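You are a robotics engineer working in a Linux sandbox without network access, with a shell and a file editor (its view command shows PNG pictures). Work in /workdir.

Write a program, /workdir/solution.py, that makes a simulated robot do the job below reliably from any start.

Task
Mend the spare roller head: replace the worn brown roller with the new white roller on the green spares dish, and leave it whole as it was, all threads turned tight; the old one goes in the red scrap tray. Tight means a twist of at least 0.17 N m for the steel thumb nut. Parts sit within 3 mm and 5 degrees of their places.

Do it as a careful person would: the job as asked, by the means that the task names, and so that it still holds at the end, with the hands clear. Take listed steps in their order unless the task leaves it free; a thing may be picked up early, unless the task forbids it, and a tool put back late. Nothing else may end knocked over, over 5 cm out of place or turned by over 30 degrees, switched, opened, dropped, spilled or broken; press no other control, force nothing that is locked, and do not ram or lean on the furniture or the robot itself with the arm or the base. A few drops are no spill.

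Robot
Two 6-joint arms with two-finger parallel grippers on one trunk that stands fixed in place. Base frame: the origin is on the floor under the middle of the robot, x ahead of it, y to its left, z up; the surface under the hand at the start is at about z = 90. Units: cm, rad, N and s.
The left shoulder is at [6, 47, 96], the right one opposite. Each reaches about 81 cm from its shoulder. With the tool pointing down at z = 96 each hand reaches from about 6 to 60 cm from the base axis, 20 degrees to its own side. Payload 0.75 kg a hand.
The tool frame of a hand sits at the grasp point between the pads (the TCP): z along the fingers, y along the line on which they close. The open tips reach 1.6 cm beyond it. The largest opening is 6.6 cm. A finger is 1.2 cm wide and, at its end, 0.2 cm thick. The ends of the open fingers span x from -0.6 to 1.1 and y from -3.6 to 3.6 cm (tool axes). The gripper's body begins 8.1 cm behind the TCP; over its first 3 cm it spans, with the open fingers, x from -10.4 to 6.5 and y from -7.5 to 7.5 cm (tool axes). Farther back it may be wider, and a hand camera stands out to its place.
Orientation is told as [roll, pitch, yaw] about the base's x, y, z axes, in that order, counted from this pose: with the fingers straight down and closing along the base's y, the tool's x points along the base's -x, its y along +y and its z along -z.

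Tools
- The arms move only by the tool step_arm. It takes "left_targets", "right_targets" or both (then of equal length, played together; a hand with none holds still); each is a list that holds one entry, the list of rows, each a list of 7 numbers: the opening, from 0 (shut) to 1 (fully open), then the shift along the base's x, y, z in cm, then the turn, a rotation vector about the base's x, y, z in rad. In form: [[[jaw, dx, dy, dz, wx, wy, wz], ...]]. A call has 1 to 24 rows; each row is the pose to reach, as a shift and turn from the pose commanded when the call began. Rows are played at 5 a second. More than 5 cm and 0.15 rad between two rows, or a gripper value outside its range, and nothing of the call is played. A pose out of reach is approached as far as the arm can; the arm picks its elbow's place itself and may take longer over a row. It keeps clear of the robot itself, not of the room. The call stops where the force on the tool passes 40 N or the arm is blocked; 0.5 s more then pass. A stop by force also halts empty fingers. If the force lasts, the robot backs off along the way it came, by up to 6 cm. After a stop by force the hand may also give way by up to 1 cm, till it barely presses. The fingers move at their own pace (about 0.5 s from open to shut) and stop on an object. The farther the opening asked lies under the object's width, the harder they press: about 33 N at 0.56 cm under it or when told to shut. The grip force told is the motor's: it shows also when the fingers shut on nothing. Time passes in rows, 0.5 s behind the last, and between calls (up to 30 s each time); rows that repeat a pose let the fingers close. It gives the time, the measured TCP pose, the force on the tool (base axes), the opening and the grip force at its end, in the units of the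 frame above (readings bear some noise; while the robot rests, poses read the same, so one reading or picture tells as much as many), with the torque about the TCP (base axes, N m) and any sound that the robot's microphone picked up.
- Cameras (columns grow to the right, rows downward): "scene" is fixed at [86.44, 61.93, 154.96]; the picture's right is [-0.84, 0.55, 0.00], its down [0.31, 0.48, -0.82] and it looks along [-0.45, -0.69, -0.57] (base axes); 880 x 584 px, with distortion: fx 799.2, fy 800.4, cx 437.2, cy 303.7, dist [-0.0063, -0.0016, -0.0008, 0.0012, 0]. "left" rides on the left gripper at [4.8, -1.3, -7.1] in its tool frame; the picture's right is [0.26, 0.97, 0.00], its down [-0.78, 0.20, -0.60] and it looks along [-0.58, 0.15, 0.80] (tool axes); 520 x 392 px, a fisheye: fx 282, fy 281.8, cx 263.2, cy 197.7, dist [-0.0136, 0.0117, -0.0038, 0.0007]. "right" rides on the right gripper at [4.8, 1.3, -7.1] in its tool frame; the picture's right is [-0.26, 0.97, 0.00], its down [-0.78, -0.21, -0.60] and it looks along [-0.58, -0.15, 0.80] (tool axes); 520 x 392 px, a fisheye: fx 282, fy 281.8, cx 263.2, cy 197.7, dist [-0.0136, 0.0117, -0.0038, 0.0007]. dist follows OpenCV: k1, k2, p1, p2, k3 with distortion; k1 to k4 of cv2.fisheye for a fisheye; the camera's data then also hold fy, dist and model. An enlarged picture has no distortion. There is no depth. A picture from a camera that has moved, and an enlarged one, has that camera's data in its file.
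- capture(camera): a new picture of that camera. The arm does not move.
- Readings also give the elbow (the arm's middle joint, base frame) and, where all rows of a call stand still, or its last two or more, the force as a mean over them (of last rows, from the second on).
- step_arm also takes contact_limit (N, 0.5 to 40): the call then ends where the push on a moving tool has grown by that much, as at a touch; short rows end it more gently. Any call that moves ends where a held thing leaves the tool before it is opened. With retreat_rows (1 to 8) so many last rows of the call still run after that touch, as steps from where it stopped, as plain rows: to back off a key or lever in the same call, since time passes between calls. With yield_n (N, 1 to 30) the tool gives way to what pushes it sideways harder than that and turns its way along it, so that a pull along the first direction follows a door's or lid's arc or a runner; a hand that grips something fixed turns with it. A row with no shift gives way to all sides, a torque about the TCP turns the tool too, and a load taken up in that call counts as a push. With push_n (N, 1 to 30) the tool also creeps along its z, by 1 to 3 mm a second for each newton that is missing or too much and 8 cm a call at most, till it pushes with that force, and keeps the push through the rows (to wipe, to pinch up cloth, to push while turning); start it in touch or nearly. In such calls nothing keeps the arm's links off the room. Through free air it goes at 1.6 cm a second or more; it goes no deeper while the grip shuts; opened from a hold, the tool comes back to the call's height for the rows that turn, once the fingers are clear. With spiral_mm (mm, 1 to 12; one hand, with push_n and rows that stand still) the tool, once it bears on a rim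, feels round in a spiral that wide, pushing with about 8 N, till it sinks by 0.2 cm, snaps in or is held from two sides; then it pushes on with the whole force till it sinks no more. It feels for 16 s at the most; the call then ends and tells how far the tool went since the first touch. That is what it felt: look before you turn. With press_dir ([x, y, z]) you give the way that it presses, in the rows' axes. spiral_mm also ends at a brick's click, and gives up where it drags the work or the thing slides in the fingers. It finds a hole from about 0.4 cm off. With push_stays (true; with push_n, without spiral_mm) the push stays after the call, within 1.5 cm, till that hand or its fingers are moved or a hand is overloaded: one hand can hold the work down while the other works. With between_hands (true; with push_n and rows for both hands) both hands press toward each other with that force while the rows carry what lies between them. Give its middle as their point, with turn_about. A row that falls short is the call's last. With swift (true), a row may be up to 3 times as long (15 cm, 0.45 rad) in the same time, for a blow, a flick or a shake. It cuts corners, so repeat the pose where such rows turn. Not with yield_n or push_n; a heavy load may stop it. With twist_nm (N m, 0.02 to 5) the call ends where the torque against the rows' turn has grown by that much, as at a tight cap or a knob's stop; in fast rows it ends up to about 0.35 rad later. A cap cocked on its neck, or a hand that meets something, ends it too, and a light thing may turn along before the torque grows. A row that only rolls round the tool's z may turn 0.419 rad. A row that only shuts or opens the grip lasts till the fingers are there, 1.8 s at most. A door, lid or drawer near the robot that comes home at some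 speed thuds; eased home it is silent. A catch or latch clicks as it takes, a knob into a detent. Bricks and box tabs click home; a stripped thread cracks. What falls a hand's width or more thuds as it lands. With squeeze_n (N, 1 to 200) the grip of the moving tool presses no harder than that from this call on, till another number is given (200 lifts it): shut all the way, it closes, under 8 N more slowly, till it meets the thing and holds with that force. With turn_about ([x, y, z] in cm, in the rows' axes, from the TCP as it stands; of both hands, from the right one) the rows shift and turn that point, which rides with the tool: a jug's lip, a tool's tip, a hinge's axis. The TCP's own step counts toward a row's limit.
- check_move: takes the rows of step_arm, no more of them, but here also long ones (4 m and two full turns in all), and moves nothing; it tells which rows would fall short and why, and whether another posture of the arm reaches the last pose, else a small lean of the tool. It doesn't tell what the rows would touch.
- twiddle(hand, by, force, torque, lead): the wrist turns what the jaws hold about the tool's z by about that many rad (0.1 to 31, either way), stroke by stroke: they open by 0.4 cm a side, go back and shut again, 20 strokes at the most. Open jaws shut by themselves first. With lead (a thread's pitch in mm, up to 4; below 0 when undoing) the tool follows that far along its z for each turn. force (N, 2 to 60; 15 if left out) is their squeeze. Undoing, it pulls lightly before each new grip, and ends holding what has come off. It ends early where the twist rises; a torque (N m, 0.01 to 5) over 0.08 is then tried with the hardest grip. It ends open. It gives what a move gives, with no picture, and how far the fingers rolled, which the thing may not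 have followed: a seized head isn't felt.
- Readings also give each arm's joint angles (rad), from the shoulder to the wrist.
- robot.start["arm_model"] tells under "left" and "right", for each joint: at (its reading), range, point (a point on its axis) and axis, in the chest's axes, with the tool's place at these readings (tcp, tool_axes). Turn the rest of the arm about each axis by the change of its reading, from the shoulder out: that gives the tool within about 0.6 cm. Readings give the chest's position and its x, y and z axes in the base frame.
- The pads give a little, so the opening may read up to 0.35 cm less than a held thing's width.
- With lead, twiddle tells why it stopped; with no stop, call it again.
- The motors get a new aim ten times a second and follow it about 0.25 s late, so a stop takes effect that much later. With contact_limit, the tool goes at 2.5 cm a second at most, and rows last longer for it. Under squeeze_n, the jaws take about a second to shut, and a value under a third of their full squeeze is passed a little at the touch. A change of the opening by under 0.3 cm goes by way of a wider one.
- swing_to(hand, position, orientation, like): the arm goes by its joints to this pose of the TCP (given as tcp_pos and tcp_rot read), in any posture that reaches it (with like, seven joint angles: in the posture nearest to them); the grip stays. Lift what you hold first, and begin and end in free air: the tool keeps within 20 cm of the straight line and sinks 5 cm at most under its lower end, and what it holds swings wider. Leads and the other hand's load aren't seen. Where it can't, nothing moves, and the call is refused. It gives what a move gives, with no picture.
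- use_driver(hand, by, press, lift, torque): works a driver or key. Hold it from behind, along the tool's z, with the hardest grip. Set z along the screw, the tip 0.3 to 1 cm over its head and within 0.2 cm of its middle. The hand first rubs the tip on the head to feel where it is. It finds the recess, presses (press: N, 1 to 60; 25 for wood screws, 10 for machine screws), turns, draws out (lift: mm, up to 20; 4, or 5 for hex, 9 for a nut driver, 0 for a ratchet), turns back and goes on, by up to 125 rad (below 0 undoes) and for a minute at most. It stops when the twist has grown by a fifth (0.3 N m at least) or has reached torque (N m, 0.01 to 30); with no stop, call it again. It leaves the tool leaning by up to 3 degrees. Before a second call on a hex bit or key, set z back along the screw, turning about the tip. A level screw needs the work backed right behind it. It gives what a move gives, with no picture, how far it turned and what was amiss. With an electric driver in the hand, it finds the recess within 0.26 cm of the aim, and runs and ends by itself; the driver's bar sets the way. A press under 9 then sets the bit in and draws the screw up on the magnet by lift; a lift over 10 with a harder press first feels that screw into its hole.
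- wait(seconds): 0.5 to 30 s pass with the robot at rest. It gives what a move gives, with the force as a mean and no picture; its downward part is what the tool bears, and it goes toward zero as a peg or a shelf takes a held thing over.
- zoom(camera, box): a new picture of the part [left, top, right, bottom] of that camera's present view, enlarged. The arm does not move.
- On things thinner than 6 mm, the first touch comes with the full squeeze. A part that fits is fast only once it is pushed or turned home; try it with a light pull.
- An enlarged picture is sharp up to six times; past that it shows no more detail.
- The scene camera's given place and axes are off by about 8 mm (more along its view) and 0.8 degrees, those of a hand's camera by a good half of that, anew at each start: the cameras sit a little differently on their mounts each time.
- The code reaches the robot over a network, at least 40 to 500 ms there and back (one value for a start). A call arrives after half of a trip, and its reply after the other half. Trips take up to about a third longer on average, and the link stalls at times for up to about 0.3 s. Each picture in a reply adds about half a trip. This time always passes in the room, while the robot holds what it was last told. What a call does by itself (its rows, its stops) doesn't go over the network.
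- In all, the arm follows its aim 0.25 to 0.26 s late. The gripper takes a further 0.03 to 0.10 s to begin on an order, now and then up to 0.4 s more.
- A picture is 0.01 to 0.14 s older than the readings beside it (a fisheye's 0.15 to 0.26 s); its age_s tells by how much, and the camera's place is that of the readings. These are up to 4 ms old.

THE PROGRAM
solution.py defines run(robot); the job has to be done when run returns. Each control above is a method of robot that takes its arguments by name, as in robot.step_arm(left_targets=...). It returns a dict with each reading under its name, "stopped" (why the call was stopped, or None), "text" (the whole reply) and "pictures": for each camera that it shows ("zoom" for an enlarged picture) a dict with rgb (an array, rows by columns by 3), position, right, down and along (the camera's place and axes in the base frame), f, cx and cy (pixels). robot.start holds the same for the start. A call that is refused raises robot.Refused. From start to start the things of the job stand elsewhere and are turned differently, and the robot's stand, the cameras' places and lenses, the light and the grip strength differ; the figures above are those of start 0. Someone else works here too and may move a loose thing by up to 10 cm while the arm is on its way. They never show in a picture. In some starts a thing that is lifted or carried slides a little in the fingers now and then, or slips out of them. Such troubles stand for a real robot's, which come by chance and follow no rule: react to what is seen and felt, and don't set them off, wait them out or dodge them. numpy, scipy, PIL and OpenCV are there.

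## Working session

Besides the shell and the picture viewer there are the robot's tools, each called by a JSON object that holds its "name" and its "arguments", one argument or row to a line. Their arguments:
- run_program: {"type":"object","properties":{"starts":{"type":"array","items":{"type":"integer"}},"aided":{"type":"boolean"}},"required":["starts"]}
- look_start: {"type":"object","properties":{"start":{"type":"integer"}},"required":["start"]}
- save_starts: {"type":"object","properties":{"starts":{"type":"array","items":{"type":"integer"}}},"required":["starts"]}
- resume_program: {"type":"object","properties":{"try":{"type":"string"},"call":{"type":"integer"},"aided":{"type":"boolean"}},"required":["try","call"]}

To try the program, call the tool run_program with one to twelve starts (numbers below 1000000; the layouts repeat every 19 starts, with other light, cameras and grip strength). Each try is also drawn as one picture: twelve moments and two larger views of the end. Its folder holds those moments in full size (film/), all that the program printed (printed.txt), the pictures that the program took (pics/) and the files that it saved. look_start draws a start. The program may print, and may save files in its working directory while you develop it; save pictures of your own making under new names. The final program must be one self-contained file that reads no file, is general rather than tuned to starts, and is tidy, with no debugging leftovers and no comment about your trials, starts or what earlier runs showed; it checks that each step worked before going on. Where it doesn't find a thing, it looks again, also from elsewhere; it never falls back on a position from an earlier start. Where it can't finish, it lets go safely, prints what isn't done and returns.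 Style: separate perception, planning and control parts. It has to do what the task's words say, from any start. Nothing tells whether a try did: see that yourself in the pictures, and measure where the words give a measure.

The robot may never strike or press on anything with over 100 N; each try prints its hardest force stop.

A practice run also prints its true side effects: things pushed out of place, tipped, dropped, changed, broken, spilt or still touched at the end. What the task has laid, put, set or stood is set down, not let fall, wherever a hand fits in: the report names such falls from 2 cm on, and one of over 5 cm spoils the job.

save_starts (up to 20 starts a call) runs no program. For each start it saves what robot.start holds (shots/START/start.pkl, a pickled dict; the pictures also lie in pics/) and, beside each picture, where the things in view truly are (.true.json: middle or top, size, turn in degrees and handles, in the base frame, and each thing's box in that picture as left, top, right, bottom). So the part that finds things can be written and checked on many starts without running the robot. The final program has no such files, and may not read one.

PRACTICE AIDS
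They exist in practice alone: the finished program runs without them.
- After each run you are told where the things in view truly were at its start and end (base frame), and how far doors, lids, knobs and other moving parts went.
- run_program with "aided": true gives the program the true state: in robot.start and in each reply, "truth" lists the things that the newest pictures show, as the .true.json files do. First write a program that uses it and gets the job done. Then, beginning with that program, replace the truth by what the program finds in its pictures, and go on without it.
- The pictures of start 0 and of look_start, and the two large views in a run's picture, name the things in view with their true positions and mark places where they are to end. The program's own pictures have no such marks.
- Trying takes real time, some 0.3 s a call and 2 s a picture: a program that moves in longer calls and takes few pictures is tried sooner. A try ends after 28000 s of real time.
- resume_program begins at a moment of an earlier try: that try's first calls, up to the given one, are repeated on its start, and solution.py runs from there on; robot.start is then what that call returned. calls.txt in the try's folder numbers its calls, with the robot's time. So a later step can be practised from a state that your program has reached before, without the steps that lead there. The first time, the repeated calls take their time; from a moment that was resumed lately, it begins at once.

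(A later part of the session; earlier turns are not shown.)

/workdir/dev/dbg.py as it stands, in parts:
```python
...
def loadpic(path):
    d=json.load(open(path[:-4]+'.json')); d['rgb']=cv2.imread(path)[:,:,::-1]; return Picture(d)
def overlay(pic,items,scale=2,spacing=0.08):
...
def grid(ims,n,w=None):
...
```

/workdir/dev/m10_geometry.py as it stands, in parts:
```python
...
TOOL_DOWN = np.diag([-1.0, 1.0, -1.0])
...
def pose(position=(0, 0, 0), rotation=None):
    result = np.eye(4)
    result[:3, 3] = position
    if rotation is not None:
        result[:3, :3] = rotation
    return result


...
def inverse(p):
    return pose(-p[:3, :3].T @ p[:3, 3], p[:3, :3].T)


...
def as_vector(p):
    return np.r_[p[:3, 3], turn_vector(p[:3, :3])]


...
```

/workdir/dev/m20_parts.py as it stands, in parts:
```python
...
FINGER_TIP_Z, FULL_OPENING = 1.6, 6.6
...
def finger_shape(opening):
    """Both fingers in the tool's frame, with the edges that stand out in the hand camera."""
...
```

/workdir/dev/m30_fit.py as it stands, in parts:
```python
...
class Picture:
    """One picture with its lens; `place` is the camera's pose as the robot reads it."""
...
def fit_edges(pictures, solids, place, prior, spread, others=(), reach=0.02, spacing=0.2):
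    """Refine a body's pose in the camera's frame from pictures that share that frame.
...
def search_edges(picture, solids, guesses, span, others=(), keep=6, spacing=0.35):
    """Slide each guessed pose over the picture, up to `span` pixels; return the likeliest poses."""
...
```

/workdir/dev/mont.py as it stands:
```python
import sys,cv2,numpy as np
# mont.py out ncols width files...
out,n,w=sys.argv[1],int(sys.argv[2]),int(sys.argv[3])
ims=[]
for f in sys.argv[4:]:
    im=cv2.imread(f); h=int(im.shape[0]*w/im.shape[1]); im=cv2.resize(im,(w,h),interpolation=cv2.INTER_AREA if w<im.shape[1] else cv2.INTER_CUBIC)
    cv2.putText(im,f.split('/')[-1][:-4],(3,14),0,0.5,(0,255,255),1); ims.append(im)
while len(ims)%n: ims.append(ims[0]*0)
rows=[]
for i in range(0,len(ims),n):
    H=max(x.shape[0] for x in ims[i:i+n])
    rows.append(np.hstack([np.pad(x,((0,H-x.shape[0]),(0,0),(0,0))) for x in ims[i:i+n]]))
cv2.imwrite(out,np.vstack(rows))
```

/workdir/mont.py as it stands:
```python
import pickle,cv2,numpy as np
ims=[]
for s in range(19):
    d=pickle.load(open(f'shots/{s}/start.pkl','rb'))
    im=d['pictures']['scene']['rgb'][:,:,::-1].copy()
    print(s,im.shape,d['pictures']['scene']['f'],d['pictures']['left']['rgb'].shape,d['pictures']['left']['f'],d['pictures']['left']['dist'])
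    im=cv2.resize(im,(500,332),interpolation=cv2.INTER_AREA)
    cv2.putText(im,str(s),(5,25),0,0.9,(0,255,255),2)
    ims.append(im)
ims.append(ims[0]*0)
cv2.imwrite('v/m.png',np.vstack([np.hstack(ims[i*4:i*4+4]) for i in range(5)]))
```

```bash
cd /workdir; rm -f dev/head1.pkl; ls runs/009_start6 runs/009_start6/pics; cat runs/009_start6/log.txt | cut -c1-330 | head -70; cat tab.py; python3 tab.py
```

```text
runs/009_start6:
calls.txt
film
film.png
log.txt
pics
printed.txt
solution.py

runs/009_start6/pics:
000_left.json
000_left.png
000_right.json
000_right.png
000_scene.json
000_scene.png
004_zoom.json
004_zoom.png
006_left.json
006_left.png
017_left.json
017_left.png
018_zoom.json
018_zoom.png
031_left.json
031_left.png
032_zoom.json
032_zoom.png
043_zoom.json
043_zoom.png
046_scene.json
046_scene.png
047_zoom.json
047_zoom.png
050_scene.json
050_scene.png
053_scene.json
053_scene.png
056_scene.json
056_scene.png
059_scene.json
059_scene.png
062_scene.json
062_scene.png
065_scene.json
065_scene.png
067_scene.json
067_scene.png
068_zoom.json
068_zoom.png
069_left.json
069_left.png
071_scene.json
071_scene.png
072_zoom.json
072_zoom.png
073_zoom.json
073_zoom.png
080_scene.json
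080_scene.png
083_scene.json
083_scene.png
085_left.json
085_left.png
086_zoom.json
086_zoom.png
087_left.json
087_left.png
088_zoom.json
088_zoom.png
098_left.json
098_left.png
099_zoom.json
099_zoom.png
100_left.json
100_left.png
101_zoom.json
101_zoom.png
104_zoom.json
104_zoom.png
106_scene.json
106_scene.png
107_zoom.json
107_zoom.png
108_zoom.json
108_zoom.png
109_left.json
109_left.png
111_scene.json
111_scene.png
112_zoom.json
112_zoom.png
113_zoom.json
113_zoom.png
120_scene.json
120_scene.png
123_scene.json
123_scene.png
mount 0.8429134883617133 [-0.627 -0.084  0.708  0.001 -0.001 -0.024]
track sup 0.52 innov [-0.206 -0.055  0.783] [0.899 0.216 0.192] after [ 0.002 -0.004  0.002] sd [0.029 0.039 0.028 0.003 0.003 0.003]
play [0.004 0.013 0.009 0.001 0.001 0.001]
lean -0.7099820377495512 0.0
track sup 0.54 innov [-0.044  0.098 -0.142] [ 0.203 -0.162 -0.092] after [ 0.003  0.004 -0.041] sd [0.009 0.008 0.012 0.001 0.001 0.001]
arrive t 23.7 tool [42.889 15.053 99.749] tilt [ 0.2 -0.4] F [4.7, -4.1, 6.7] T [0.11, 0.03, -0.11] w 3.98 0.0 stop None [ 0.111  0.147 -0.399  0.007  0.004  0.007]
False
settled t 36.2 tool [42.839 15.017 99.847] tilt [1.9 2.6] F [-5.6, 4.2, 4.5] T [-0.21, 0.16, 0.01] w 4.0 0.7 stop None [ 0.161  0.183 -0.497 -0.046  0.034  0.004]
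track sup 0.53 innov [-0.053 -0.08  -0.046] [ 0.207 -0.38   0.057] after [-0.021 -0.021 -0.024] sd [0.007 0.006 0.01  0.001 0.001 0.001]
False
settled t 49.4 tool [42.901 15.098 99.754] tilt [1.5 1.3] F [-4.9, 0.6, 8.5] T [-0.17, 0.27, -0.14] w 4.04 1.1 stop None [ 0.099  0.102 -0.404 -0.022  0.026  0.003]
twiddle t 114.8 tool [ 42.611  15.082 100.241] tilt [0.5 2.1] F [-0.9, 1.3, 0.3] T [0.06, 0.07, 0.01] w 3.8 0.1 stop None [ 0.389  0.118 -0.891 -0.001  0.05  -2.582]
['fingers rolled: -5.882', 'strokes: 7'] [ 0.721  0.466  1.124 -0.019  1.557  2.592]
   truth steel thumb nut [([43.0, 15.2, 98.3], -115.0, 0), ([43.0, 4.8, 98.2], -90.0, 0)]
twiddle t 198.1 tool [ 42.711  14.855 100.011] tilt [-0.1  1.9] F [-0.5, 0.9, 0.5] T [0.0, 0.07, 0.02] w 6.6 0.1 stop None [ 0.289  0.345 -0.661 -0.01   0.048 -2.895]
['fingers rolled: -2.653', 'strokes: 4'] [ 0.719  0.482  1.105 -0.01   1.567  2.902]
   truth steel thumb nut [([42.9, 15.3, 98.4], 64.0, 0), ([43.0, 4.9, 98.2], -90.0, 0)]
twiddle t 269.1 tool [42.582 15.059 99.862] tilt [0.  2.1] F [2.6, -1.9, 1.8] T [0.02, 0.02, 0.01] w 5.81 0.0 stop None [ 0.418  0.141 -0.512 -0.014  0.046 -2.538]
['fingers rolled: -9.076', 'strokes: 5'] [ 0.719  0.475  1.122 -0.014  1.557  2.546]
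   truth steel thumb nut [([42.9, 15.3, 98.5], -137.0, 0), ([43.0, 4.9, 98.2], -89.0, 0)]
twiddle t 358.1 tool [42.79  14.885 99.844] tilt [-0.5  2.3] F [3.6, -2.3, 1.0] T [0.03, 0.05, 0.04] w 6.58 0.0 stop None [ 0.21   0.315 -0.494 -0.017  0.06  -3.053]
['fingers rolled: -5.236', 'strokes: 5'] [ 0.717  0.494  1.093 -0.01   1.578  3.06 ]
   truth steel thumb nut [([42.9, 15.3, 98.6], 158.0, 0), ([43.0, 4.9, 98.2], -90.0, 0)]
twiddle t 432.6 tool [43.057 15.156 99.859] tilt [-0.9  3. ] F [2.8, -2.1, 0.4] T [-0.03, -0.06, -0.01] w 6.58 0.3 stop None [-0.057  0.044 -0.509 -0.026  0.08  -3.058]
['fingers rolled: -0.262', 'strokes: 3'] [ 0.712  0.504  1.075 -0.016  1.597  3.058]
   truth steel thumb nut [([42.9, 15.3, 98.6], 172.0, 0), ([43.0, 4.9, 98.2], -90.0, 0)]
twiddle t 499.8 tool [42.569 15.161 99.795] tilt [-1.8  2.5] F [2.4, -2.2, 0.8] T [0.03, 0.08, 0.03] w 5.68 0.0 stop None [ 0.431  0.039 -0.445 -0.056  0.051 -2.73 ]
['fingers rolled: -2.199', 'strokes: 5'] [0.712 0.494 1.094 0.    1.593 2.731]
   truth steel thumb nut [([43.0, 15.3, 98.7], -70.0, 0), ([43.0, 4.9, 98.2], -90.0, 0)]
twiddle t 563.4 tool [42.31  15.183 99.772] tilt [-1.9  2.2] F [-1.8, 0.0, 0.4] T [-0.03, -0.05, 0.0] w 6.6 0.0 stop None [ 0.69   0.017 -0.422 -0.053  0.057 -3.052]
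['fingers rolled: -0.052', 'strokes: 3'] [0.714 0.483 1.112 0.005 1.587 3.056]
   truth steel thumb nut [([43.0, 15.3, 98.7], -69.0, 0), ([43.0, 4.9, 98.2], -90.0, 0)]
twiddle t 591.5 tool [ 42.364  15.621 100.145] tilt [-2.4  2.8] F [1.8, -1.5, 0.8] T [0.02, 0.06, -0.08] w 2.42 12.6 stop the arm has no room for the strokes [ 0.636 -0.421 -0.795 -0.07   0.054 -2.72 ]
['fingers rolled: -0.052', 'strokes: 3', 'stopped: the arm has no room for the strokes'] [0.707 0.483 1.1   0.003 1.611 2.714]
   truth steel thumb nut [([42.9, 15.3, 98.7], -65.0, 0), ([43.0, 4.9, 98.2], -90.0, 0)]
lifted t 593.8 tool [ 42.014  15.551 100.473] tilt [-4.  4.] F [-6.6, 3.8, -20.6] T [0.04, -0.15, 0.02] w 2.38 31.6 stop None 
   truth steel thumb nut [([42.6, 15.2, 98.9], -65.0, 1), ([43.0, 4.8, 98.3], -88.0, 1)]
over t 600.9 tool [42.666 23.409 99.758] tilt [ 6.8 -6.1] F [-6.1, -11.3, 31.9] T [0.23, 0.22, 0.07] w 2.33 29.8 stop None 
lower t 602.4 tool [42.666 23.409 99.748] tilt [ 6.8 -6.1] F [-16.1, -3.7, 34.1] T [0.12, 0.13, 0.06] w 2.32 30.2 stop None 
lower t 603.8 tool [42.596 23.339 99.818] tilt [ 6.7 -6.1] F [-0.2, -0.1, 3.8] T [0.33, -0.05, 0.1] w 2.33 30.0 stop stopped in row 5 (left hand): the force on the tool passed its limit at 40 N (the readings are from after the stop); the commanded pose is now the measured one 
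lower t 605.4 tool [42.587 23.329 99.819] tilt [ 6.8 -6. ] F [-0.9, 0.1, 0.4] T [0.17, -0.17, 0.07] w 2.32 30.3 stop None 
lower t 607.0 tool [42.587 23.329 99.819] tilt [ 6.8 -6. ] F [-1.9, 1.1, 1.1] T [0.03, -0.05, 0.01] w 2.32 29.8 stop None 
   truth steel thumb nut [([42.7, 23.7, 98.6], 158.0, 0), ([41.6, 13.4, 98.2], -97.0, 0)]
   truth steel thumb nut [([42.7, 23.7, 98.6], 158.0, 0), ([41.6, 13.4, 98.2], -97.0, 0)]
lean -0.8509441239264568 0.055
lost 0.017046566867741027
track sup 0.08 innov [ 0.926 -0.948  0.618] [-1.662 -1.578 -1.146] after [ 0.001 -0.087  0.197] sd [0.026 0.032 0.039 0.005 0.005 0.002]
arrive t 615.4 tool [43.25   4.933 98.515] tilt [ 1.7 -1.9] F [7.8, -8.8, 1.5] T [0.08, -0.03, -0.06] w 4.03 0.1 stop None [-0.25  -0.133  0.835 -0.008 -0.006 -0.004]
False
settled t 627.9 tool [43.098  4.694 99.491] tilt [ 1.8 -3. ] F [3.7, -4.3, 2.3] T [0.05, 0.01, 0.0] w 4.03 0.1 stop None [-0.098  0.106 -0.141  0.011 -0.005  0.003]
lost 0.0315985482225104
track sup 0.06 innov [0.554 0.178 0.93 ] [-9.477 -3.833 -0.008] after [0.008 0.323 0.676] sd [0.019 0.015 0.032 0.004 0.005 0.003]
True
settled t 632.8 tool [43.005  4.76  99.256] tilt [ 2.1 -2.6] F [-0.4, 0.2, -2.4] T [0.0, -0.04, 0.1] w 4.03 0.0 stop None [-0.005  0.04   0.094  0.003  0.001  0.003]
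twiddle t 636.7 tool [43.046  4.797 99.546] tilt [ 2.3 -2.7] F [1.8, -1.4, -0.8] T [0.01, 0.05, 0.0] w 0.01 25.5 stop the jaws are shut, and hold nothing [-0.046  0.003 -0.196  0.005  0.004  0.003]
['stops so far: 1, the hardest at 40 N', 'fingers rolled: 0.0', 'strokes: 0', 'stopped: the jaws are shut, and hold nothing'] [ 0.855  0.726  0.717 -0.003  1.67   0.007]
   truth steel thumb nut [([42.7, 23.7, 98.6], 158.0, 0), ([41.6, 13.4, 98.2], -97.0, 0)]
lifted t 639.1 tool [ 43.023   4.701 101.189] tilt [ 3.2 -3.9] F [3.4, -3.4, -0.4] T [0.03, 0.06, 0.02] w 0.01 25.7 stop None 
   truth steel thumb nut [([42.7, 23.7, 98.6], 158.0, 0), ([41.6, 13.4, 98.2], -97.0, 0)]
over t 643.5 tool [36.566 25.015 93.758] tilt [ 1.3 -0.8] F [0.1, -0.5, 1.7] T [0.03, -0.01, 0.0] w 0.01 25.2 stop None 
lower t 645.1 tool [36.547 25.068 93.261] tilt [ 0.7 -0.3] F [-1.8, 0.9, -0.7] T [0.01, 0.03, 0.02] w 0.01 25.5 stop None 
lower t 646.7 tool [36.498 25.118 92.83 ] tilt [-0.   0.1] F [-3.3, 1.9, -0.6] T [-0.02, -0.02, 0.03] w 0.01 25.8 stop None 
lower t 648.2 tool [36.55  25.135 92.422] tilt [-0.4  0.5] F [-1.5, 0.9, 0.8] T [-0.02, 0.03, 0.03] w 0.01 25.9 stop None 
lower t 649.8 tool [36.537 25.06  92.084] tilt [-0.8  0.6] F [-1.5, 1.4, 0.3] T [0.06, 0.02, -0.01] w 0.01 26.3 stop None 
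   truth steel thumb nut [([42.7, 23.7, 98.6], 158.0, 0), ([41.6, 13.4, 98.2], -97.0, 0)]
   truth steel thumb nut [([42.7, 23.7, 98.6], 158.0, 0), ([41.6, 13.4, 98.2], -97.0, 0)]
import json,pickle,sys
import numpy as np
for s in range(19):
    T={}
    for c in ['scene','left','right']:
        for t in json.load(open(f'shots/{s}/pics/000_{c}.true.json'))['things']:
            if 'centre' in t: T[(t['name'],tuple(t['centre']))]=t
    d=pickle.load(open(f'shots/{s}/start.pkl','rb'))
    print('---',s,d['left_tcp_pos'],d['right_tcp_pos'],d['pictures']['scene']['position'], d['arm_model']['left']['point'][1], d['chest position'])
    for (n,c),t in sorted(T.items()):
        if 'memory' in n or 'plug' in n: continue
        print('  ',n,c,t['size'],t['yaw'],t['tilt'])
--- 0 [30.04, 18.92, 112.38] [28.0, -6.97, 112.21] [ 86.44  61.93 154.96] [6.0, 47.0, 0.0] [0.0, 0.01, 96.01]
   black rotor plate (38.0, 15.0, 96.8) [5.8, 5.8, 2.0] -90.0 0
   clear head cover (38.0, 15.0, 97.0) [13.2, 5.4, 0.9] -90.0 0
   green spares dish (32.5, 2.9, 90.4) [6.0, 6.0, 0.9] -85.0 0
   red scrap tray (34.8, -7.7, 91.2) [9.0, 7.0, 2.5] -96.0 0
   spare roller head (38.0, 15.0, 94.2) [13.5, 9.0, 8.4] -90.0 0
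   steel thumb nut (38.0, 9.8, 98.2) [2.5, 2.5, 1.6] -90.0 0
   steel thumb nut (38.0, 20.2, 98.2) [2.5, 2.5, 1.6] -90.0 0
   white roller (39.1, 13.2, 94.7) [1.6, 1.6, 2.2] -90.0 0
   white roller (39.1, 16.8, 94.7) [1.6, 1.6, 2.2] -90.0 0
   white roller (39.2, 1.2, 91.1) [1.6, 1.6, 2.2] -51.0 0
   worn brown roller (35.9, 15.0, 94.7) [1.6, 1.6, 2.2] -90.0 0
--- 1 [27.93, 21.87, 112.41] [28.05, -6.91, 112.18] [ 88.61  42.   163.78] [6.0, 47.0, 0.0] [0.01, 0.0, 95.99]
   black rotor plate (33.0, 15.0, 96.8) [5.8, 5.8, 2.0] -90.0 0
   clear head cover (33.0, 15.0, 97.0) [13.2, 5.4, 0.9] -90.0 0
   green spares dish (31.1, 2.1, 90.4) [6.0, 6.0, 0.9] -116.0 0
   red scrap tray (35.2, -10.1, 91.2) [9.0, 7.0, 2.5] -76.0 0
   spare roller head (33.0, 15.0, 94.2) [13.5, 9.0, 8.4] -90.0 0
   steel thumb nut (33.0, 9.8, 98.2) [2.5, 2.5, 1.6] -90.0 0
   steel thumb nut (33.0, 20.2, 98.2) [2.5, 2.5, 1.6] -90.0 0
   white roller (34.1, 13.2, 94.7) [1.6, 1.6, 2.2] -90.0 0
   white roller (34.1, 16.8, 94.7) [1.6, 1.6, 2.2] -90.0 0
   white roller (42.8, 0.3, 91.1) [1.6, 1.6, 2.2] 45.0 0
   worn brown roller (30.9, 15.0, 94.7) [1.6, 1.6, 2.2] -90.0 0
--- 2 [34.81, 29.83, 112.36] [28.6, -4.41, 112.14] [ 55.2   72.21 154.1 ] [6.0, 47.0, 0.0] [-0.02, 0.01, 96.01]
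   black rotor plate (33.0, 15.0, 96.8) [5.8, 5.8, 2.0] -90.0 0
   clear head cover (33.0, 15.0, 97.0) [13.2, 5.4, 0.9] -90.0 0
   flow cell (66.8, 27.2, 94.3) [7.0, 9.6, 8.6] -112.0 0
   green spares dish (29.5, 2.5, 90.4) [6.0, 6.0, 0.9] -90.0 0
   red scrap tray (42.6, -8.2, 91.2) [9.0, 7.0, 2.5] -70.0 0
   spare roller head (33.0, 15.0, 94.2) [13.5, 9.0, 8.4] -90.0 0
   steel thumb nut (33.0, 9.8, 98.2) [2.5, 2.5, 1.6] -90.0 0
   steel thumb nut (33.0, 20.2, 98.2) [2.5, 2.5, 1.6] -90.0 0
   white roller (34.1, 16.8, 94.7) [1.6, 1.6, 2.2] -90.0 0
   white roller (36.3, 2.5, 91.1) [1.6, 1.6, 2.2] -154.0 0
   worn brown roller (30.9, 15.0, 94.7) [1.6, 1.6, 2.2] -90.0 0
--- 3 [29.43, 19.74, 112.33] [27.05, -10.22, 112.26] [  4.34 -60.15 121.86] [6.0, 47.0, 0.0] [-0.0, 0.02, 96.01]
   black rotor plate (43.0, 10.0, 96.8) [5.8, 5.8, 2.0] -90.0 0
   clear head cover (43.0, 10.0, 97.0) [13.2, 5.4, 0.9] -90.0 0
   green spares dish (39.1, -8.5, 90.4) [6.0, 6.0, 0.9] -91.0 0
   red scrap tray (50.6, -6.7, 91.2) [9.0, 7.0, 2.5] -119.0 0
   spare roller head (43.0, 10.0, 94.2) [13.5, 9.0, 8.4] -90.0 0
   steel thumb nut (43.0, 4.8, 98.2) [2.5, 2.5, 1.6] -90.0 0
   steel thumb nut (43.0, 15.2, 98.2) [2.5, 2.5, 1.6] -90.0 0
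   white roller (41.4, -0.9, 91.1) [1.6, 1.6, 2.2] 18.0 0
   white roller (44.1, 8.2, 94.7) [1.6, 1.6, 2.2] -90.0 0
   white roller (44.1, 11.8, 94.7) [1.6, 1.6, 2.2] -90.0 0
   worn brown roller (40.9, 10.0, 94.7) [1.6, 1.6, 2.2] -90.0 0
--- 4 [27.03, 10.6, 112.2] [27.48, -8.93, 112.22] [ 16.43  -2.69 184.97] [6.0, 47.0, 0.0] [-0.01, 0.01, 96.01]
   black rotor plate (38.0, 5.0, 96.8) [5.8, 5.8, 2.0] -90.0 0
   clear head cover (38.0, 5.0, 97.0) [13.2, 5.4, 0.9] -90.0 0
   green spares dish (37.0, -7.7, 90.4) [6.0, 6.0, 0.9] -101.0 0
   red scrap tray (37.4, -17.9, 91.2) [9.0, 7.0, 2.5] -90.0 0
   spare roller head (38.0, 5.0, 94.2) [13.5, 9.0, 8.4] -90.0 0
   steel thumb nut (38.0, -0.2, 98.2) [2.5, 2.5, 1.6] -90.0 0
   steel thumb nut (38.0, 10.2, 98.2) [2.5, 2.5, 1.6] -90.0 0
   white roller (49.3, 10.4, 91.1) [1.6, 1.6, 2.2] 84.0 0
   worn brown roller (35.9, 5.0, 94.7) [1.6, 1.6, 2.2] -90.0 0
--- 5 [30.78, 28.46, 114.6] [30.01, -46.95, 115.6] [ 30.56  82.62 190.92] [6.0, 47.0, 0.0] [-0.0, -0.01, 96.0]
   black rotor plate (48.0, 20.0, 96.8) [5.8, 5.8, 2.0] -90.0 0
   clear head cover (48.0, 20.0, 97.0) [13.2, 5.4, 0.9] -90.0 0
   green spares dish (45.3, 7.8, 90.4) [6.0, 6.0, 0.9] -86.0 0
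   red scrap tray (50.7, -3.1, 91.2) [9.0, 7.0, 2.5] -86.0 0
   spare roller head (48.0, 20.0, 94.2) [13.5, 9.0, 8.4] -90.0 0
   steel thumb nut (48.0, 14.8, 98.2) [2.5, 2.5, 1.6] -90.0 0
   steel thumb nut (48.0, 25.2, 98.2) [2.5, 2.5, 1.6] -90.0 0
   white roller (52.9, 7.2, 91.1) [1.6, 1.6, 2.2] 156.0 0
   worn brown roller (45.9, 20.0, 94.7) [1.6, 1.6, 2.2] -90.0 0
--- 6 [26.01, 12.89, 115.4] [27.82, -7.85, 112.18] [ 83.93  73.88 123.62] [6.0, 47.0, 0.0] [-0.01, 0.01, 96.0]
   black rotor plate (43.0, 10.0, 96.8) [5.8, 5.8, 2.0] -90.0 0
   clear head cover (43.0, 10.0, 97.0) [13.2, 5.4, 0.9] -90.0 0
   green spares dish (39.6, -6.2, 90.4) [6.0, 6.0, 0.9] -84.0 0
   red scrap tray (49.3, -10.1, 91.2) [9.0, 7.0, 2.5] -101.0 0
   spare roller head (43.0, 10.0, 94.2) [13.5, 9.0, 8.4] -90.0 0
   steel thumb nut (43.0, 4.8, 98.2) [2.5, 2.5, 1.6] -90.0 0
   steel thumb nut (43.0, 15.2, 98.2) [2.5, 2.5, 1.6] -90.0 0
   white roller (44.1, 8.2, 94.7) [1.6, 1.6, 2.2] -90.0 0
   white roller (44.1, 11.8, 94.7) [1.6, 1.6, 2.2] -90.0 0
   white roller (53.4, 11.9, 91.1) [1.6, 1.6, 2.2] 167.0 0
   worn brown roller (40.9, 10.0, 94.7) [1.6, 1.6, 2.2] -90.0 0
--- 7 [26.15, 12.49, 112.3] [25.81, -13.07, 112.29] [-13.49 -99.98 134.86] [6.0, 47.0, 0.0] [0.02, 0.02, 95.99]
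   black rotor plate (38.0, 5.0, 96.8) [5.8, 5.8, 2.0] -90.0 0
   clear head cover (38.0, 5.0, 97.0) [13.2, 5.4, 0.9] -90.0 0
   green spares dish (34.5, -7.5, 90.4) [6.0, 6.0, 0.9] -90.0 0
   red scrap tray (44.3, -7.6, 91.2) [9.0, 7.0, 2.5] 171.0 0
   spare roller head (38.0, 5.0, 94.2) [13.5, 9.0, 8.4] -90.0 0
   steel thumb nut (38.0, -0.2, 98.2) [2.5, 2.5, 1.6] -90.0 0
   steel thumb nut (38.0, 10.2, 98.2) [2.5, 2.5, 1.6] -90.0 0
   white roller (33.4, -13.2, 91.1) [1.6, 1.6, 2.2] 141.0 0
   white roller (39.1, 3.2, 94.7) [1.6, 1.6, 2.2] -90.0 0
   white roller (39.1, 6.8, 94.7) [1.6, 1.6, 2.2] -90.0 0
   worn brown roller (35.9, 5.0, 94.7) [1.6, 1.6, 2.2] -90.0 0
--- 8 [30.39, 18.23, 112.3] [28.93, -3.62, 112.11] [ 82.42  65.82 151.75] [6.0, 47.0, 0.0] [0.01, 0.01, 95.99]
   black rotor plate (43.0, 10.0, 96.8) [5.8, 5.8, 2.0] -90.0 0
   clear head cover (43.0, 10.0, 97.0) [13.2, 5.4, 0.9] -90.0 0
   green spares dish (44.0, -2.1, 90.4) [6.0, 6.0, 0.9] -90.0 0
   red scrap tray (42.8, -13.9, 91.2) [9.0, 7.0, 2.5] -55.0 0
   spare roller head (43.0, 10.0, 94.2) [13.5, 9.0, 8.4] -90.0 0
   steel thumb nut (43.0, 4.8, 98.2) [2.5, 2.5, 1.6] -90.0 0
   steel thumb nut (43.0, 15.2, 98.2) [2.5, 2.5, 1.6] -90.0 0
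   white roller (44.1, 8.2, 94.7) [1.6, 1.6, 2.2] -90.0 0
   white roller (44.1, 11.8, 94.7) [1.6, 1.6, 2.2] -90.0 0
   white roller (56.2, 19.2, 91.1) [1.6, 1.6, 2.2] -111.0 0
--- 9 [32.06, 26.97, 112.43] [30.03, -47.03, 115.62] [-23.6   33.26 123.53] [6.0, 47.0, 0.0] [-0.01, 0.0, 96.0]
   black rotor plate (48.0, 15.0, 96.8) [5.8, 5.8, 2.0] -90.0 0
   clear head cover (48.0, 15.0, 97.0) [13.2, 5.4, 0.9] -90.0 0
   green spares dish (46.5, 3.3, 90.4) [6.0, 6.0, 0.9] -97.0 0
   spare roller head (48.0, 15.0, 94.2) [13.5, 9.0, 8.4] -90.0 0
   steel thumb nut (48.0, 9.8, 98.2) [2.5, 2.5, 1.6] -90.0 0
   steel thumb nut (48.0, 20.2, 98.2) [2.5, 2.5, 1.6] -90.0 0
   white roller (42.6, 24.7, 91.1) [1.6, 1.6, 2.2] -114.0 0
   white roller (49.1, 13.2, 94.7) [1.6, 1.6, 2.2] -90.0 0
   white roller (49.1, 16.8, 94.7) [1.6, 1.6, 2.2] -90.0 0
   worn brown roller (45.9, 15.0, 94.7) [1.6, 1.6, 2.2] -90.0 0
--- 10 [26.13, 12.55, 112.25] [27.16, -9.9, 112.23] [ 83.87  79.11 181.74] [6.0, 47.0, 0.0] [0.0, -0.0, 96.01]
   black rotor plate (33.0, 5.0, 96.8) [5.8, 5.8, 2.0] -90.0 0
   clear head cover (33.0, 5.0, 97.0) [13.2, 5.4, 0.9] -90.0 0
   green spares dish (27.7, -12.0, 90.4) [6.0, 6.0, 0.9] -89.0 0
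   red scrap tray (42.1, -9.5, 91.2) [9.0, 7.0, 2.5] -101.0 0
   spare roller head (33.0, 5.0, 94.2) [13.5, 9.0, 8.4] -90.0 0
   steel thumb nut (33.0, -0.2, 98.2) [2.5, 2.5, 1.6] -90.0 0
   steel thumb nut (33.0, 10.2, 98.2) [2.5, 2.5, 1.6] -90.0 0
   white roller (34.1, 3.2, 94.7) [1.6, 1.6, 2.2] -90.0 0
   white roller (34.1, 6.8, 94.7) [1.6, 1.6, 2.2] -90.0 0
   white roller (48.5, 3.3, 91.1) [1.6, 1.6, 2.2] 56.0 0
   worn brown roller (30.9, 5.0, 94.7) [1.6, 1.6, 2.2] -90.0 0
--- 11 [28.76, 20.74, 115.42] [28.72, -4.46, 111.44] [102.42  44.66 163.65] [6.0, 47.0, 0.0] [-0.0, 0.01, 95.98]
   black rotor plate (48.0, 15.0, 96.8) [5.8, 5.8, 2.0] -90.0 0
   clear head cover (48.0, 15.0, 97.0) [13.2, 5.4, 0.9] -90.0 0
   green spares dish (53.1, 1.5, 90.4) [6.0, 6.0, 0.9] -111.0 0
   red scrap tray (52.5, -10.4, 91.2) [9.0, 7.0, 2.5] -64.0 0
   spare roller head (48.0, 15.0, 94.2) [13.5, 9.0, 8.4] -90.0 0
   steel thumb nut (48.0, 9.8, 98.2) [2.5, 2.5, 1.6] -90.0 0
   steel thumb nut (48.0, 20.2, 98.2) [2.5, 2.5, 1.6] -90.0 0
   white roller (49.1, 13.2, 94.7) [1.6, 1.6, 2.2] -90.0 0
   white roller (49.1, 16.8, 94.7) [1.6, 1.6, 2.2] -90.0 0
   white roller (59.6, 25.3, 91.1) [1.6, 1.6, 2.2] -25.0 0
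   worn brown roller (45.9, 15.0, 94.7) [1.6, 1.6, 2.2] -90.0 0
--- 12 [35.44, 41.08, 114.67] [30.03, -46.95, 115.62] [-18.95  28.2  211.73] [6.0, 47.0, 0.0] [-0.0, 0.02, 95.99]
   black rotor plate (43.0, 20.0, 96.8) [5.8, 5.8, 2.0] -90.0 0
   clear head cover (43.0, 20.0, 97.0) [13.2, 5.4, 0.9] -90.0 0
   green spares dish (46.8, 7.3, 90.4) [6.0, 6.0, 0.9] -63.0 0
   spare roller head (43.0, 20.0, 94.2) [13.5, 9.0, 8.4] -90.0 0
   steel thumb nut (43.0, 14.8, 98.2) [2.5, 2.5, 1.6] -90.0 0
   steel thumb nut (43.0, 25.2, 98.2) [2.5, 2.5, 1.6] -90.0 0
   white roller (39.0, 33.5, 91.1) [1.6, 1.6, 2.2] 112.0 0
   worn brown roller (40.9, 20.0, 94.7) [1.6, 1.6, 2.2] -90.0 0
--- 13 [31.0, 17.2, 112.32] [28.46, -4.94, 112.19] [ 70.98  40.24 174.59] [6.0, 47.0, 0.0] [-0.02, -0.0, 95.99]
   black rotor plate (38.0, 10.0, 96.8) [5.8, 5.8, 2.0] -90.0 0
   clear head cover (38.0, 10.0, 97.0) [13.2, 5.4, 0.9] -90.0 0
   flow cell (71.8, 22.2, 94.3) [7.0, 9.6, 8.6] -112.0 0
   green spares dish (33.3, -7.0, 90.4) [6.0, 6.0, 0.9] -89.0 0
   red scrap tray (43.3, -12.4, 91.2) [9.0, 7.0, 2.5] -75.0 0
   spare roller head (38.0, 10.0, 94.2) [13.5, 9.0, 8.4] -90.0 0
   steel thumb nut (38.0, 4.8, 98.2) [2.5, 2.5, 1.6] -90.0 0
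   steel thumb nut (38.0, 15.2, 98.2) [2.5, 2.5, 1.6] -90.0 0
   white roller (35.1, -0.3, 91.1) [1.6, 1.6, 2.2] -5.0 0
   white roller (39.1, 11.8, 94.7) [1.6, 1.6, 2.2] -90.0 0
   worn brown roller (35.9, 10.0, 94.7) [1.6, 1.6, 2.2] -90.0 0
--- 14 [28.98, 20.44, 114.76] [28.26, -6.12, 112.18] [ 20.3   -5.57 186.57] [6.0, 47.0, 0.0] [-0.02, -0.01, 96.01]
   black rotor plate (43.0, 15.0, 96.8) [5.8, 5.8, 2.0] -90.0 0
   clear head cover (43.0, 15.0, 97.0) [13.2, 5.4, 0.9] -90.0 0
   green spares dish (47.3, 0.1, 90.4) [6.0, 6.0, 0.9] -85.0 0
   red scrap tray (40.6, -10.5, 91.2) [9.0, 7.0, 2.5] -95.0 0
   spare roller head (43.0, 15.0, 94.2) [13.5, 9.0, 8.4] -90.0 0
   steel thumb nut (43.0, 9.8, 98.2) [2.5, 2.5, 1.6] -90.0 0
   steel thumb nut (43.0, 20.2, 98.2) [2.5, 2.5, 1.6] -90.0 0
   white roller (39.1, 1.8, 91.1) [1.6, 1.6, 2.2] -67.0 0
   worn brown roller (40.9, 15.0, 94.7) [1.6, 1.6, 2.2] -90.0 0
--- 15 [28.51, 21.08, 115.96] [30.02, -47.03, 115.62] [ -5.58  25.46 167.87] [6.0, 47.0, 0.0] [-0.01, 0.0, 96.0]
   black rotor plate (33.0, 15.0, 96.8) [5.8, 5.8, 2.0] -90.0 0
   clear head cover (33.0, 15.0, 97.0) [13.2, 5.4, 0.9] -90.0 0
   green spares dish (32.5, -2.0, 90.4) [6.0, 6.0, 0.9] -99.0 0
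   luer collar (72.0, 20.4, 113.6) [1.2, 1.2, 1.2] -92.0 163
   luer socket (72.1, 20.2, 114.5) [0.8, 0.8, 0.6] -92.0 163
   red scrap tray (42.8, -1.3, 91.2) [9.0, 7.0, 2.5] -66.0 0
   spare roller head (33.0, 15.0, 94.2) [13.5, 9.0, 8.4] -90.0 0
   steel thumb nut (33.0, 9.8, 98.2) [2.5, 2.5, 1.6] -90.0 0
   steel thumb nut (33.0, 20.2, 98.2) [2.5, 2.5, 1.6] -90.0 0
   white roller (47.3, 8.2, 91.1) [1.6, 1.6, 2.2] 112.0 0
   worn brown roller (30.9, 15.0, 94.7) [1.6, 1.6, 2.2] -90.0 0
--- 16 [27.69, 8.7, 112.25] [27.04, -10.35, 114.8] [ 25.72 -53.73 172.87] [6.0, 47.0, 0.0] [-0.0, -0.01, 95.99]
   black rotor plate (38.0, 5.0, 96.8) [5.8, 5.8, 2.0] -90.0 0
   clear head cover (38.0, 5.0, 97.0) [13.2, 5.4, 0.9] -90.0 0
   green spares dish (32.8, -7.0, 90.4) [6.0, 6.0, 0.9] -84.0 0
   red scrap tray (46.1, -20.0, 91.2) [9.0, 7.0, 2.5] -101.0 0
   spare roller head (38.0, 5.0, 94.2) [13.5, 9.0, 8.4] -90.0 0
   steel thumb nut (38.0, -0.2, 98.2) [2.5, 2.5, 1.6] -90.0 0
   steel thumb nut (38.0, 10.2, 98.2) [2.5, 2.5, 1.6] -90.0 0
   white roller (38.5, -16.6, 91.1) [1.6, 1.6, 2.2] 98.0 0
   worn brown roller (35.9, 5.0, 94.7) [1.6, 1.6, 2.2] -90.0 0
--- 17 [38.11, 42.99, 112.39] [30.03, -47.06, 115.6] [-39.61  55.   182.5 ] [6.0, 47.0, 0.0] [-0.0, 0.0, 95.99]
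   black rotor plate (38.0, 20.0, 96.8) [5.8, 5.8, 2.0] -90.0 0
   clear head cover (38.0, 20.0, 97.0) [13.2, 5.4, 0.9] -90.0 0
   slotted board rack (69.4, 45.3, 91.5) [16.9, 6.1, 3.1] -116.0 0
   spare roller head (38.0, 20.0, 94.2) [13.5, 9.0, 8.4] -90.0 0
   steel thumb nut (38.0, 14.8, 98.2) [2.5, 2.5, 1.6] -90.0 0
   steel thumb nut (38.0, 25.2, 98.2) [2.5, 2.5, 1.6] -90.0 0
   white roller (39.1, 21.8, 94.7) [1.6, 1.6, 2.2] -90.0 0
   white roller (51.8, 19.2, 91.1) [1.6, 1.6, 2.2] 137.0 0
   worn brown roller (35.9, 20.0, 94.7) [1.6, 1.6, 2.2] -90.0 0
--- 18 [31.1, 33.85, 112.49] [30.02, -47.02, 115.64] [103.25  37.97 164.07] [6.0, 47.0, 0.0] [-0.0, -0.01, 96.01]
   black rotor plate (43.0, 20.0, 96.8) [5.8, 5.8, 2.0] -90.0 0
   clear head cover (43.0, 20.0, 97.0) [13.2, 5.4, 0.9] -90.0 0
   green spares dish (40.1, 5.2, 90.4) [6.0, 6.0, 0.9] -94.0 0
   spare roller head (43.0, 20.0, 94.2) [13.5, 9.0, 8.4] -90.0 0
   steel thumb nut (43.0, 14.8, 98.2) [2.5, 2.5, 1.6] -90.0 0
   steel thumb nut (43.0, 25.2, 98.2) [2.5, 2.5, 1.6] -90.0 0
   white roller (35.5, 20.4, 91.1) [1.6, 1.6, 2.2] 62.0 0
   white roller (44.1, 18.2, 94.7) [1.6, 1.6, 2.2] -90.0 0
   white roller (44.1, 21.8, 94.7) [1.6, 1.6, 2.2] -90.0 0
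```

View /workdir/start0/pics/000_scene.png

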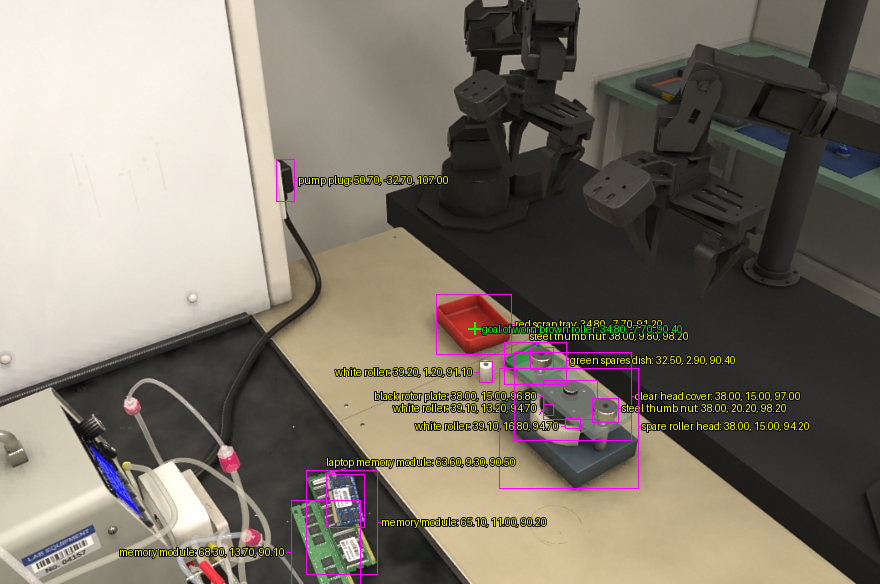

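```bash
cd /workdir; P=runs/009_start6/pics; python3 dev/mont.py v/a.png 3 440 $P/004_zoom.png $P/018_zoom.png $P/032_zoom.png $P/043_zoom.png $P/047_zoom.png $P/068_zoom.png
```

```text
(no output)
```

View /workdir/v/a.png

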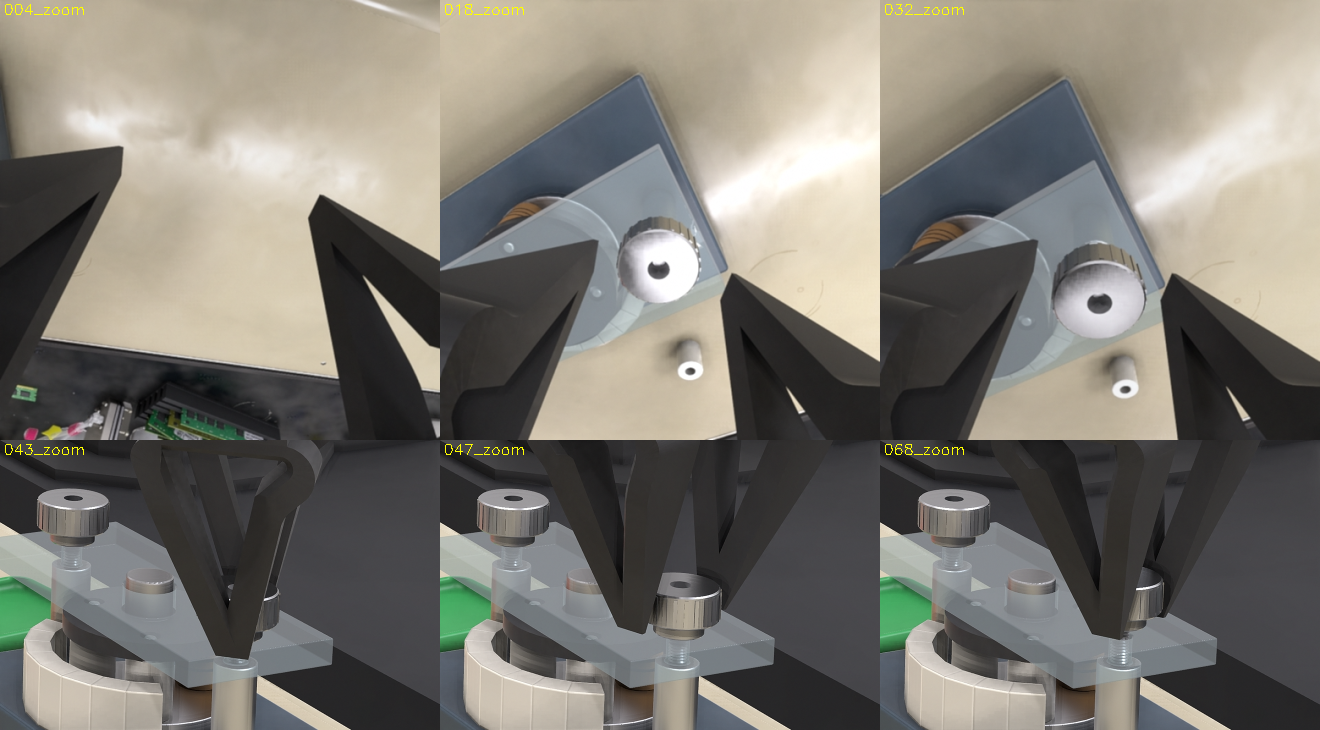

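```bash
cd /workdir/dev; cat > t1.py <<'E'
exec(open('dbg.py').read())
import re
pic=loadpic('../runs/009_start6/pics/004_zoom.png')
print(open('../runs/009_start6/calls.txt').read()[:1500])
print(open('../runs/009_start6/pics/004_zoom.json').read())
d=pickle.load(open('../shots/6/start.pkl','rb'))
def reading(d,s): return pose(d[s+'_tcp_pos'],Rotation.from_euler('xyz',d[s+'_tcp_rot']).as_matrix()@TOOL_DOWN)
T=inverse(Picture(d['pictures']['left']).place)@reading(d,'left')
print(inverse(T))
S=finger_shape(FULL_OPENING)
ims=[]
for z in (-1,0,.7,1.4,2):
    c=search_edges(pic,S,[T@pose((0,0,z))],60,keep=2,spacing=.15)
    for x in c:
        f=fit_edges([pic],S,x,T,[.5,.5,.7,.007,.007,.007],reach=.03,spacing=.08)
        print(z,f.support,as_vector(inverse(T)@f.place))
        ims.append(overlay(pic,[(S,f.place,[])],2))
cv2.imwrite('../v/a.png',grid([ims[2],ims[6]],2,800))
E
python3 t1.py
```

```text
1 3.0 s step_arm
2 5.8 s step_arm
3 5.8 s zoom
4 8.2 s step_arm
5 8.2 s capture
6 10.7 s step_arm
7 12.2 s step_arm
8 13.8 s step_arm
9 15.3 s step_arm
10 16.9 s step_arm
11 18.5 s step_arm
12 20.0 s step_arm
13 21.6 s step_arm
14 21.6 s capture
15 21.7 s zoom
16 23.7 s step_arm
17 25.3 s step_arm
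18 26.8 s step_arm
19 28.4 s step_arm
20 30.0 s step_arm
21 31.5 s step_arm
22 33.1 s step_arm
23 34.7 s step_arm
24 36.2 s step_arm
25 36.3 s capture
26 36.4 s zoom
27 38.5 s step_arm
28 40.0 s step_arm
29 41.6 s step_arm
30 43.2 s step_arm
31 44.7 s step_arm
32 46.3 s step_arm
33 47.9 s step_arm
34 49.4 s step_arm
35 49.5 s zoom
36 114.8 s twiddle
37 114.9 s capture
38 115.0 s zoom
39 198.1 s twiddle
40 198.2 s capture
41 269.1 s twiddle
42 269.2 s capture
43 358.1 s twiddle
44 358.2 s capture
45 432.6 s twiddle
46 432.7 s capture
47 499.8 s twiddle
48 499.9 s capture
49 563.4 s twiddle
50 563.4 s capture
51 591.5 s twiddle
52 591.6 s capture
53 591.7 s zoom
54 591.8 s capture
55 593.8 s step_arm
56 593.9 s capture
57 594.0 s zoom
58 594.1 s zoom
59 599.3 s step_arm
60 600.9 s step_arm
61 602.4 s step_arm
62 603.8 s step_arm
63 605.4 s step_arm
64 607.0 s step_arm
65 607.0 s capture
66 608.4 s step_arm
67 609.8 s step_arm
68 609.9 s capture
69 612.3 s step_arm
70 612.3 s capture
71 612.4 s zoom
72 612.6 s capture
73 612.7 s zoom
74 615.4 s step_arm
75 617.0 s step_arm
76 618.6 s step_arm
77 620.1 s step_arm
78 621.7 s step_arm
79 623.2 s step_arm
80 624.8 s step_arm
81 626.4 s ste
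{"position": [35.17, 27.03, 107.19], "right": [-0.2537, 0.9671, -0.0184], "down": [0.7737, 0.2143, 0.5963], "along": [0.5806, 0.1371, -0.8026], "f": 384.7, "cx": 260.2, "cy": 276.4, "age_s": 0.172}
[[ 0.255 -0.777 -0.576  4.474]
 [ 0.967  0.205  0.152 -1.183]
 [ 0.    -0.595  0.804 -6.639]
 [ 0.     0.     0.     1.   ]]
-1 0.5358058423840732 [-0.012 -0.539 -0.461  0.001 -0.004  0.008]
-1 0.4611299229682216 [ 0.23   0.614 -1.059  0.002  0.002 -0.001]
0 0.507101151607239 [-0.246 -0.335  0.053  0.001 -0.003  0.005]
0 0.6208391394963627 [-0.19   0.18  -0.509  0.006 -0.     0.01 ]
0.7 0.8436107866184971 [-0.642 -0.096  0.728  0.002 -0.    -0.024]
0.7 0.6332428127679912 [-0.364  0.469  0.052  0.009 -0.001  0.032]
1.4 0.843416927431898 [-0.642 -0.096  0.729  0.002 -0.    -0.024]
1.4 0.9915129941871424 [-0.867  0.218  1.418  0.005 -0.001 -0.   ]
2 0.9915239623436525 [-0.867  0.218  1.418  0.005 -0.001 -0.   ]
2 0.9914779855229258 [-0.867  0.218  1.418  0.005 -0.001 -0.   ]
```

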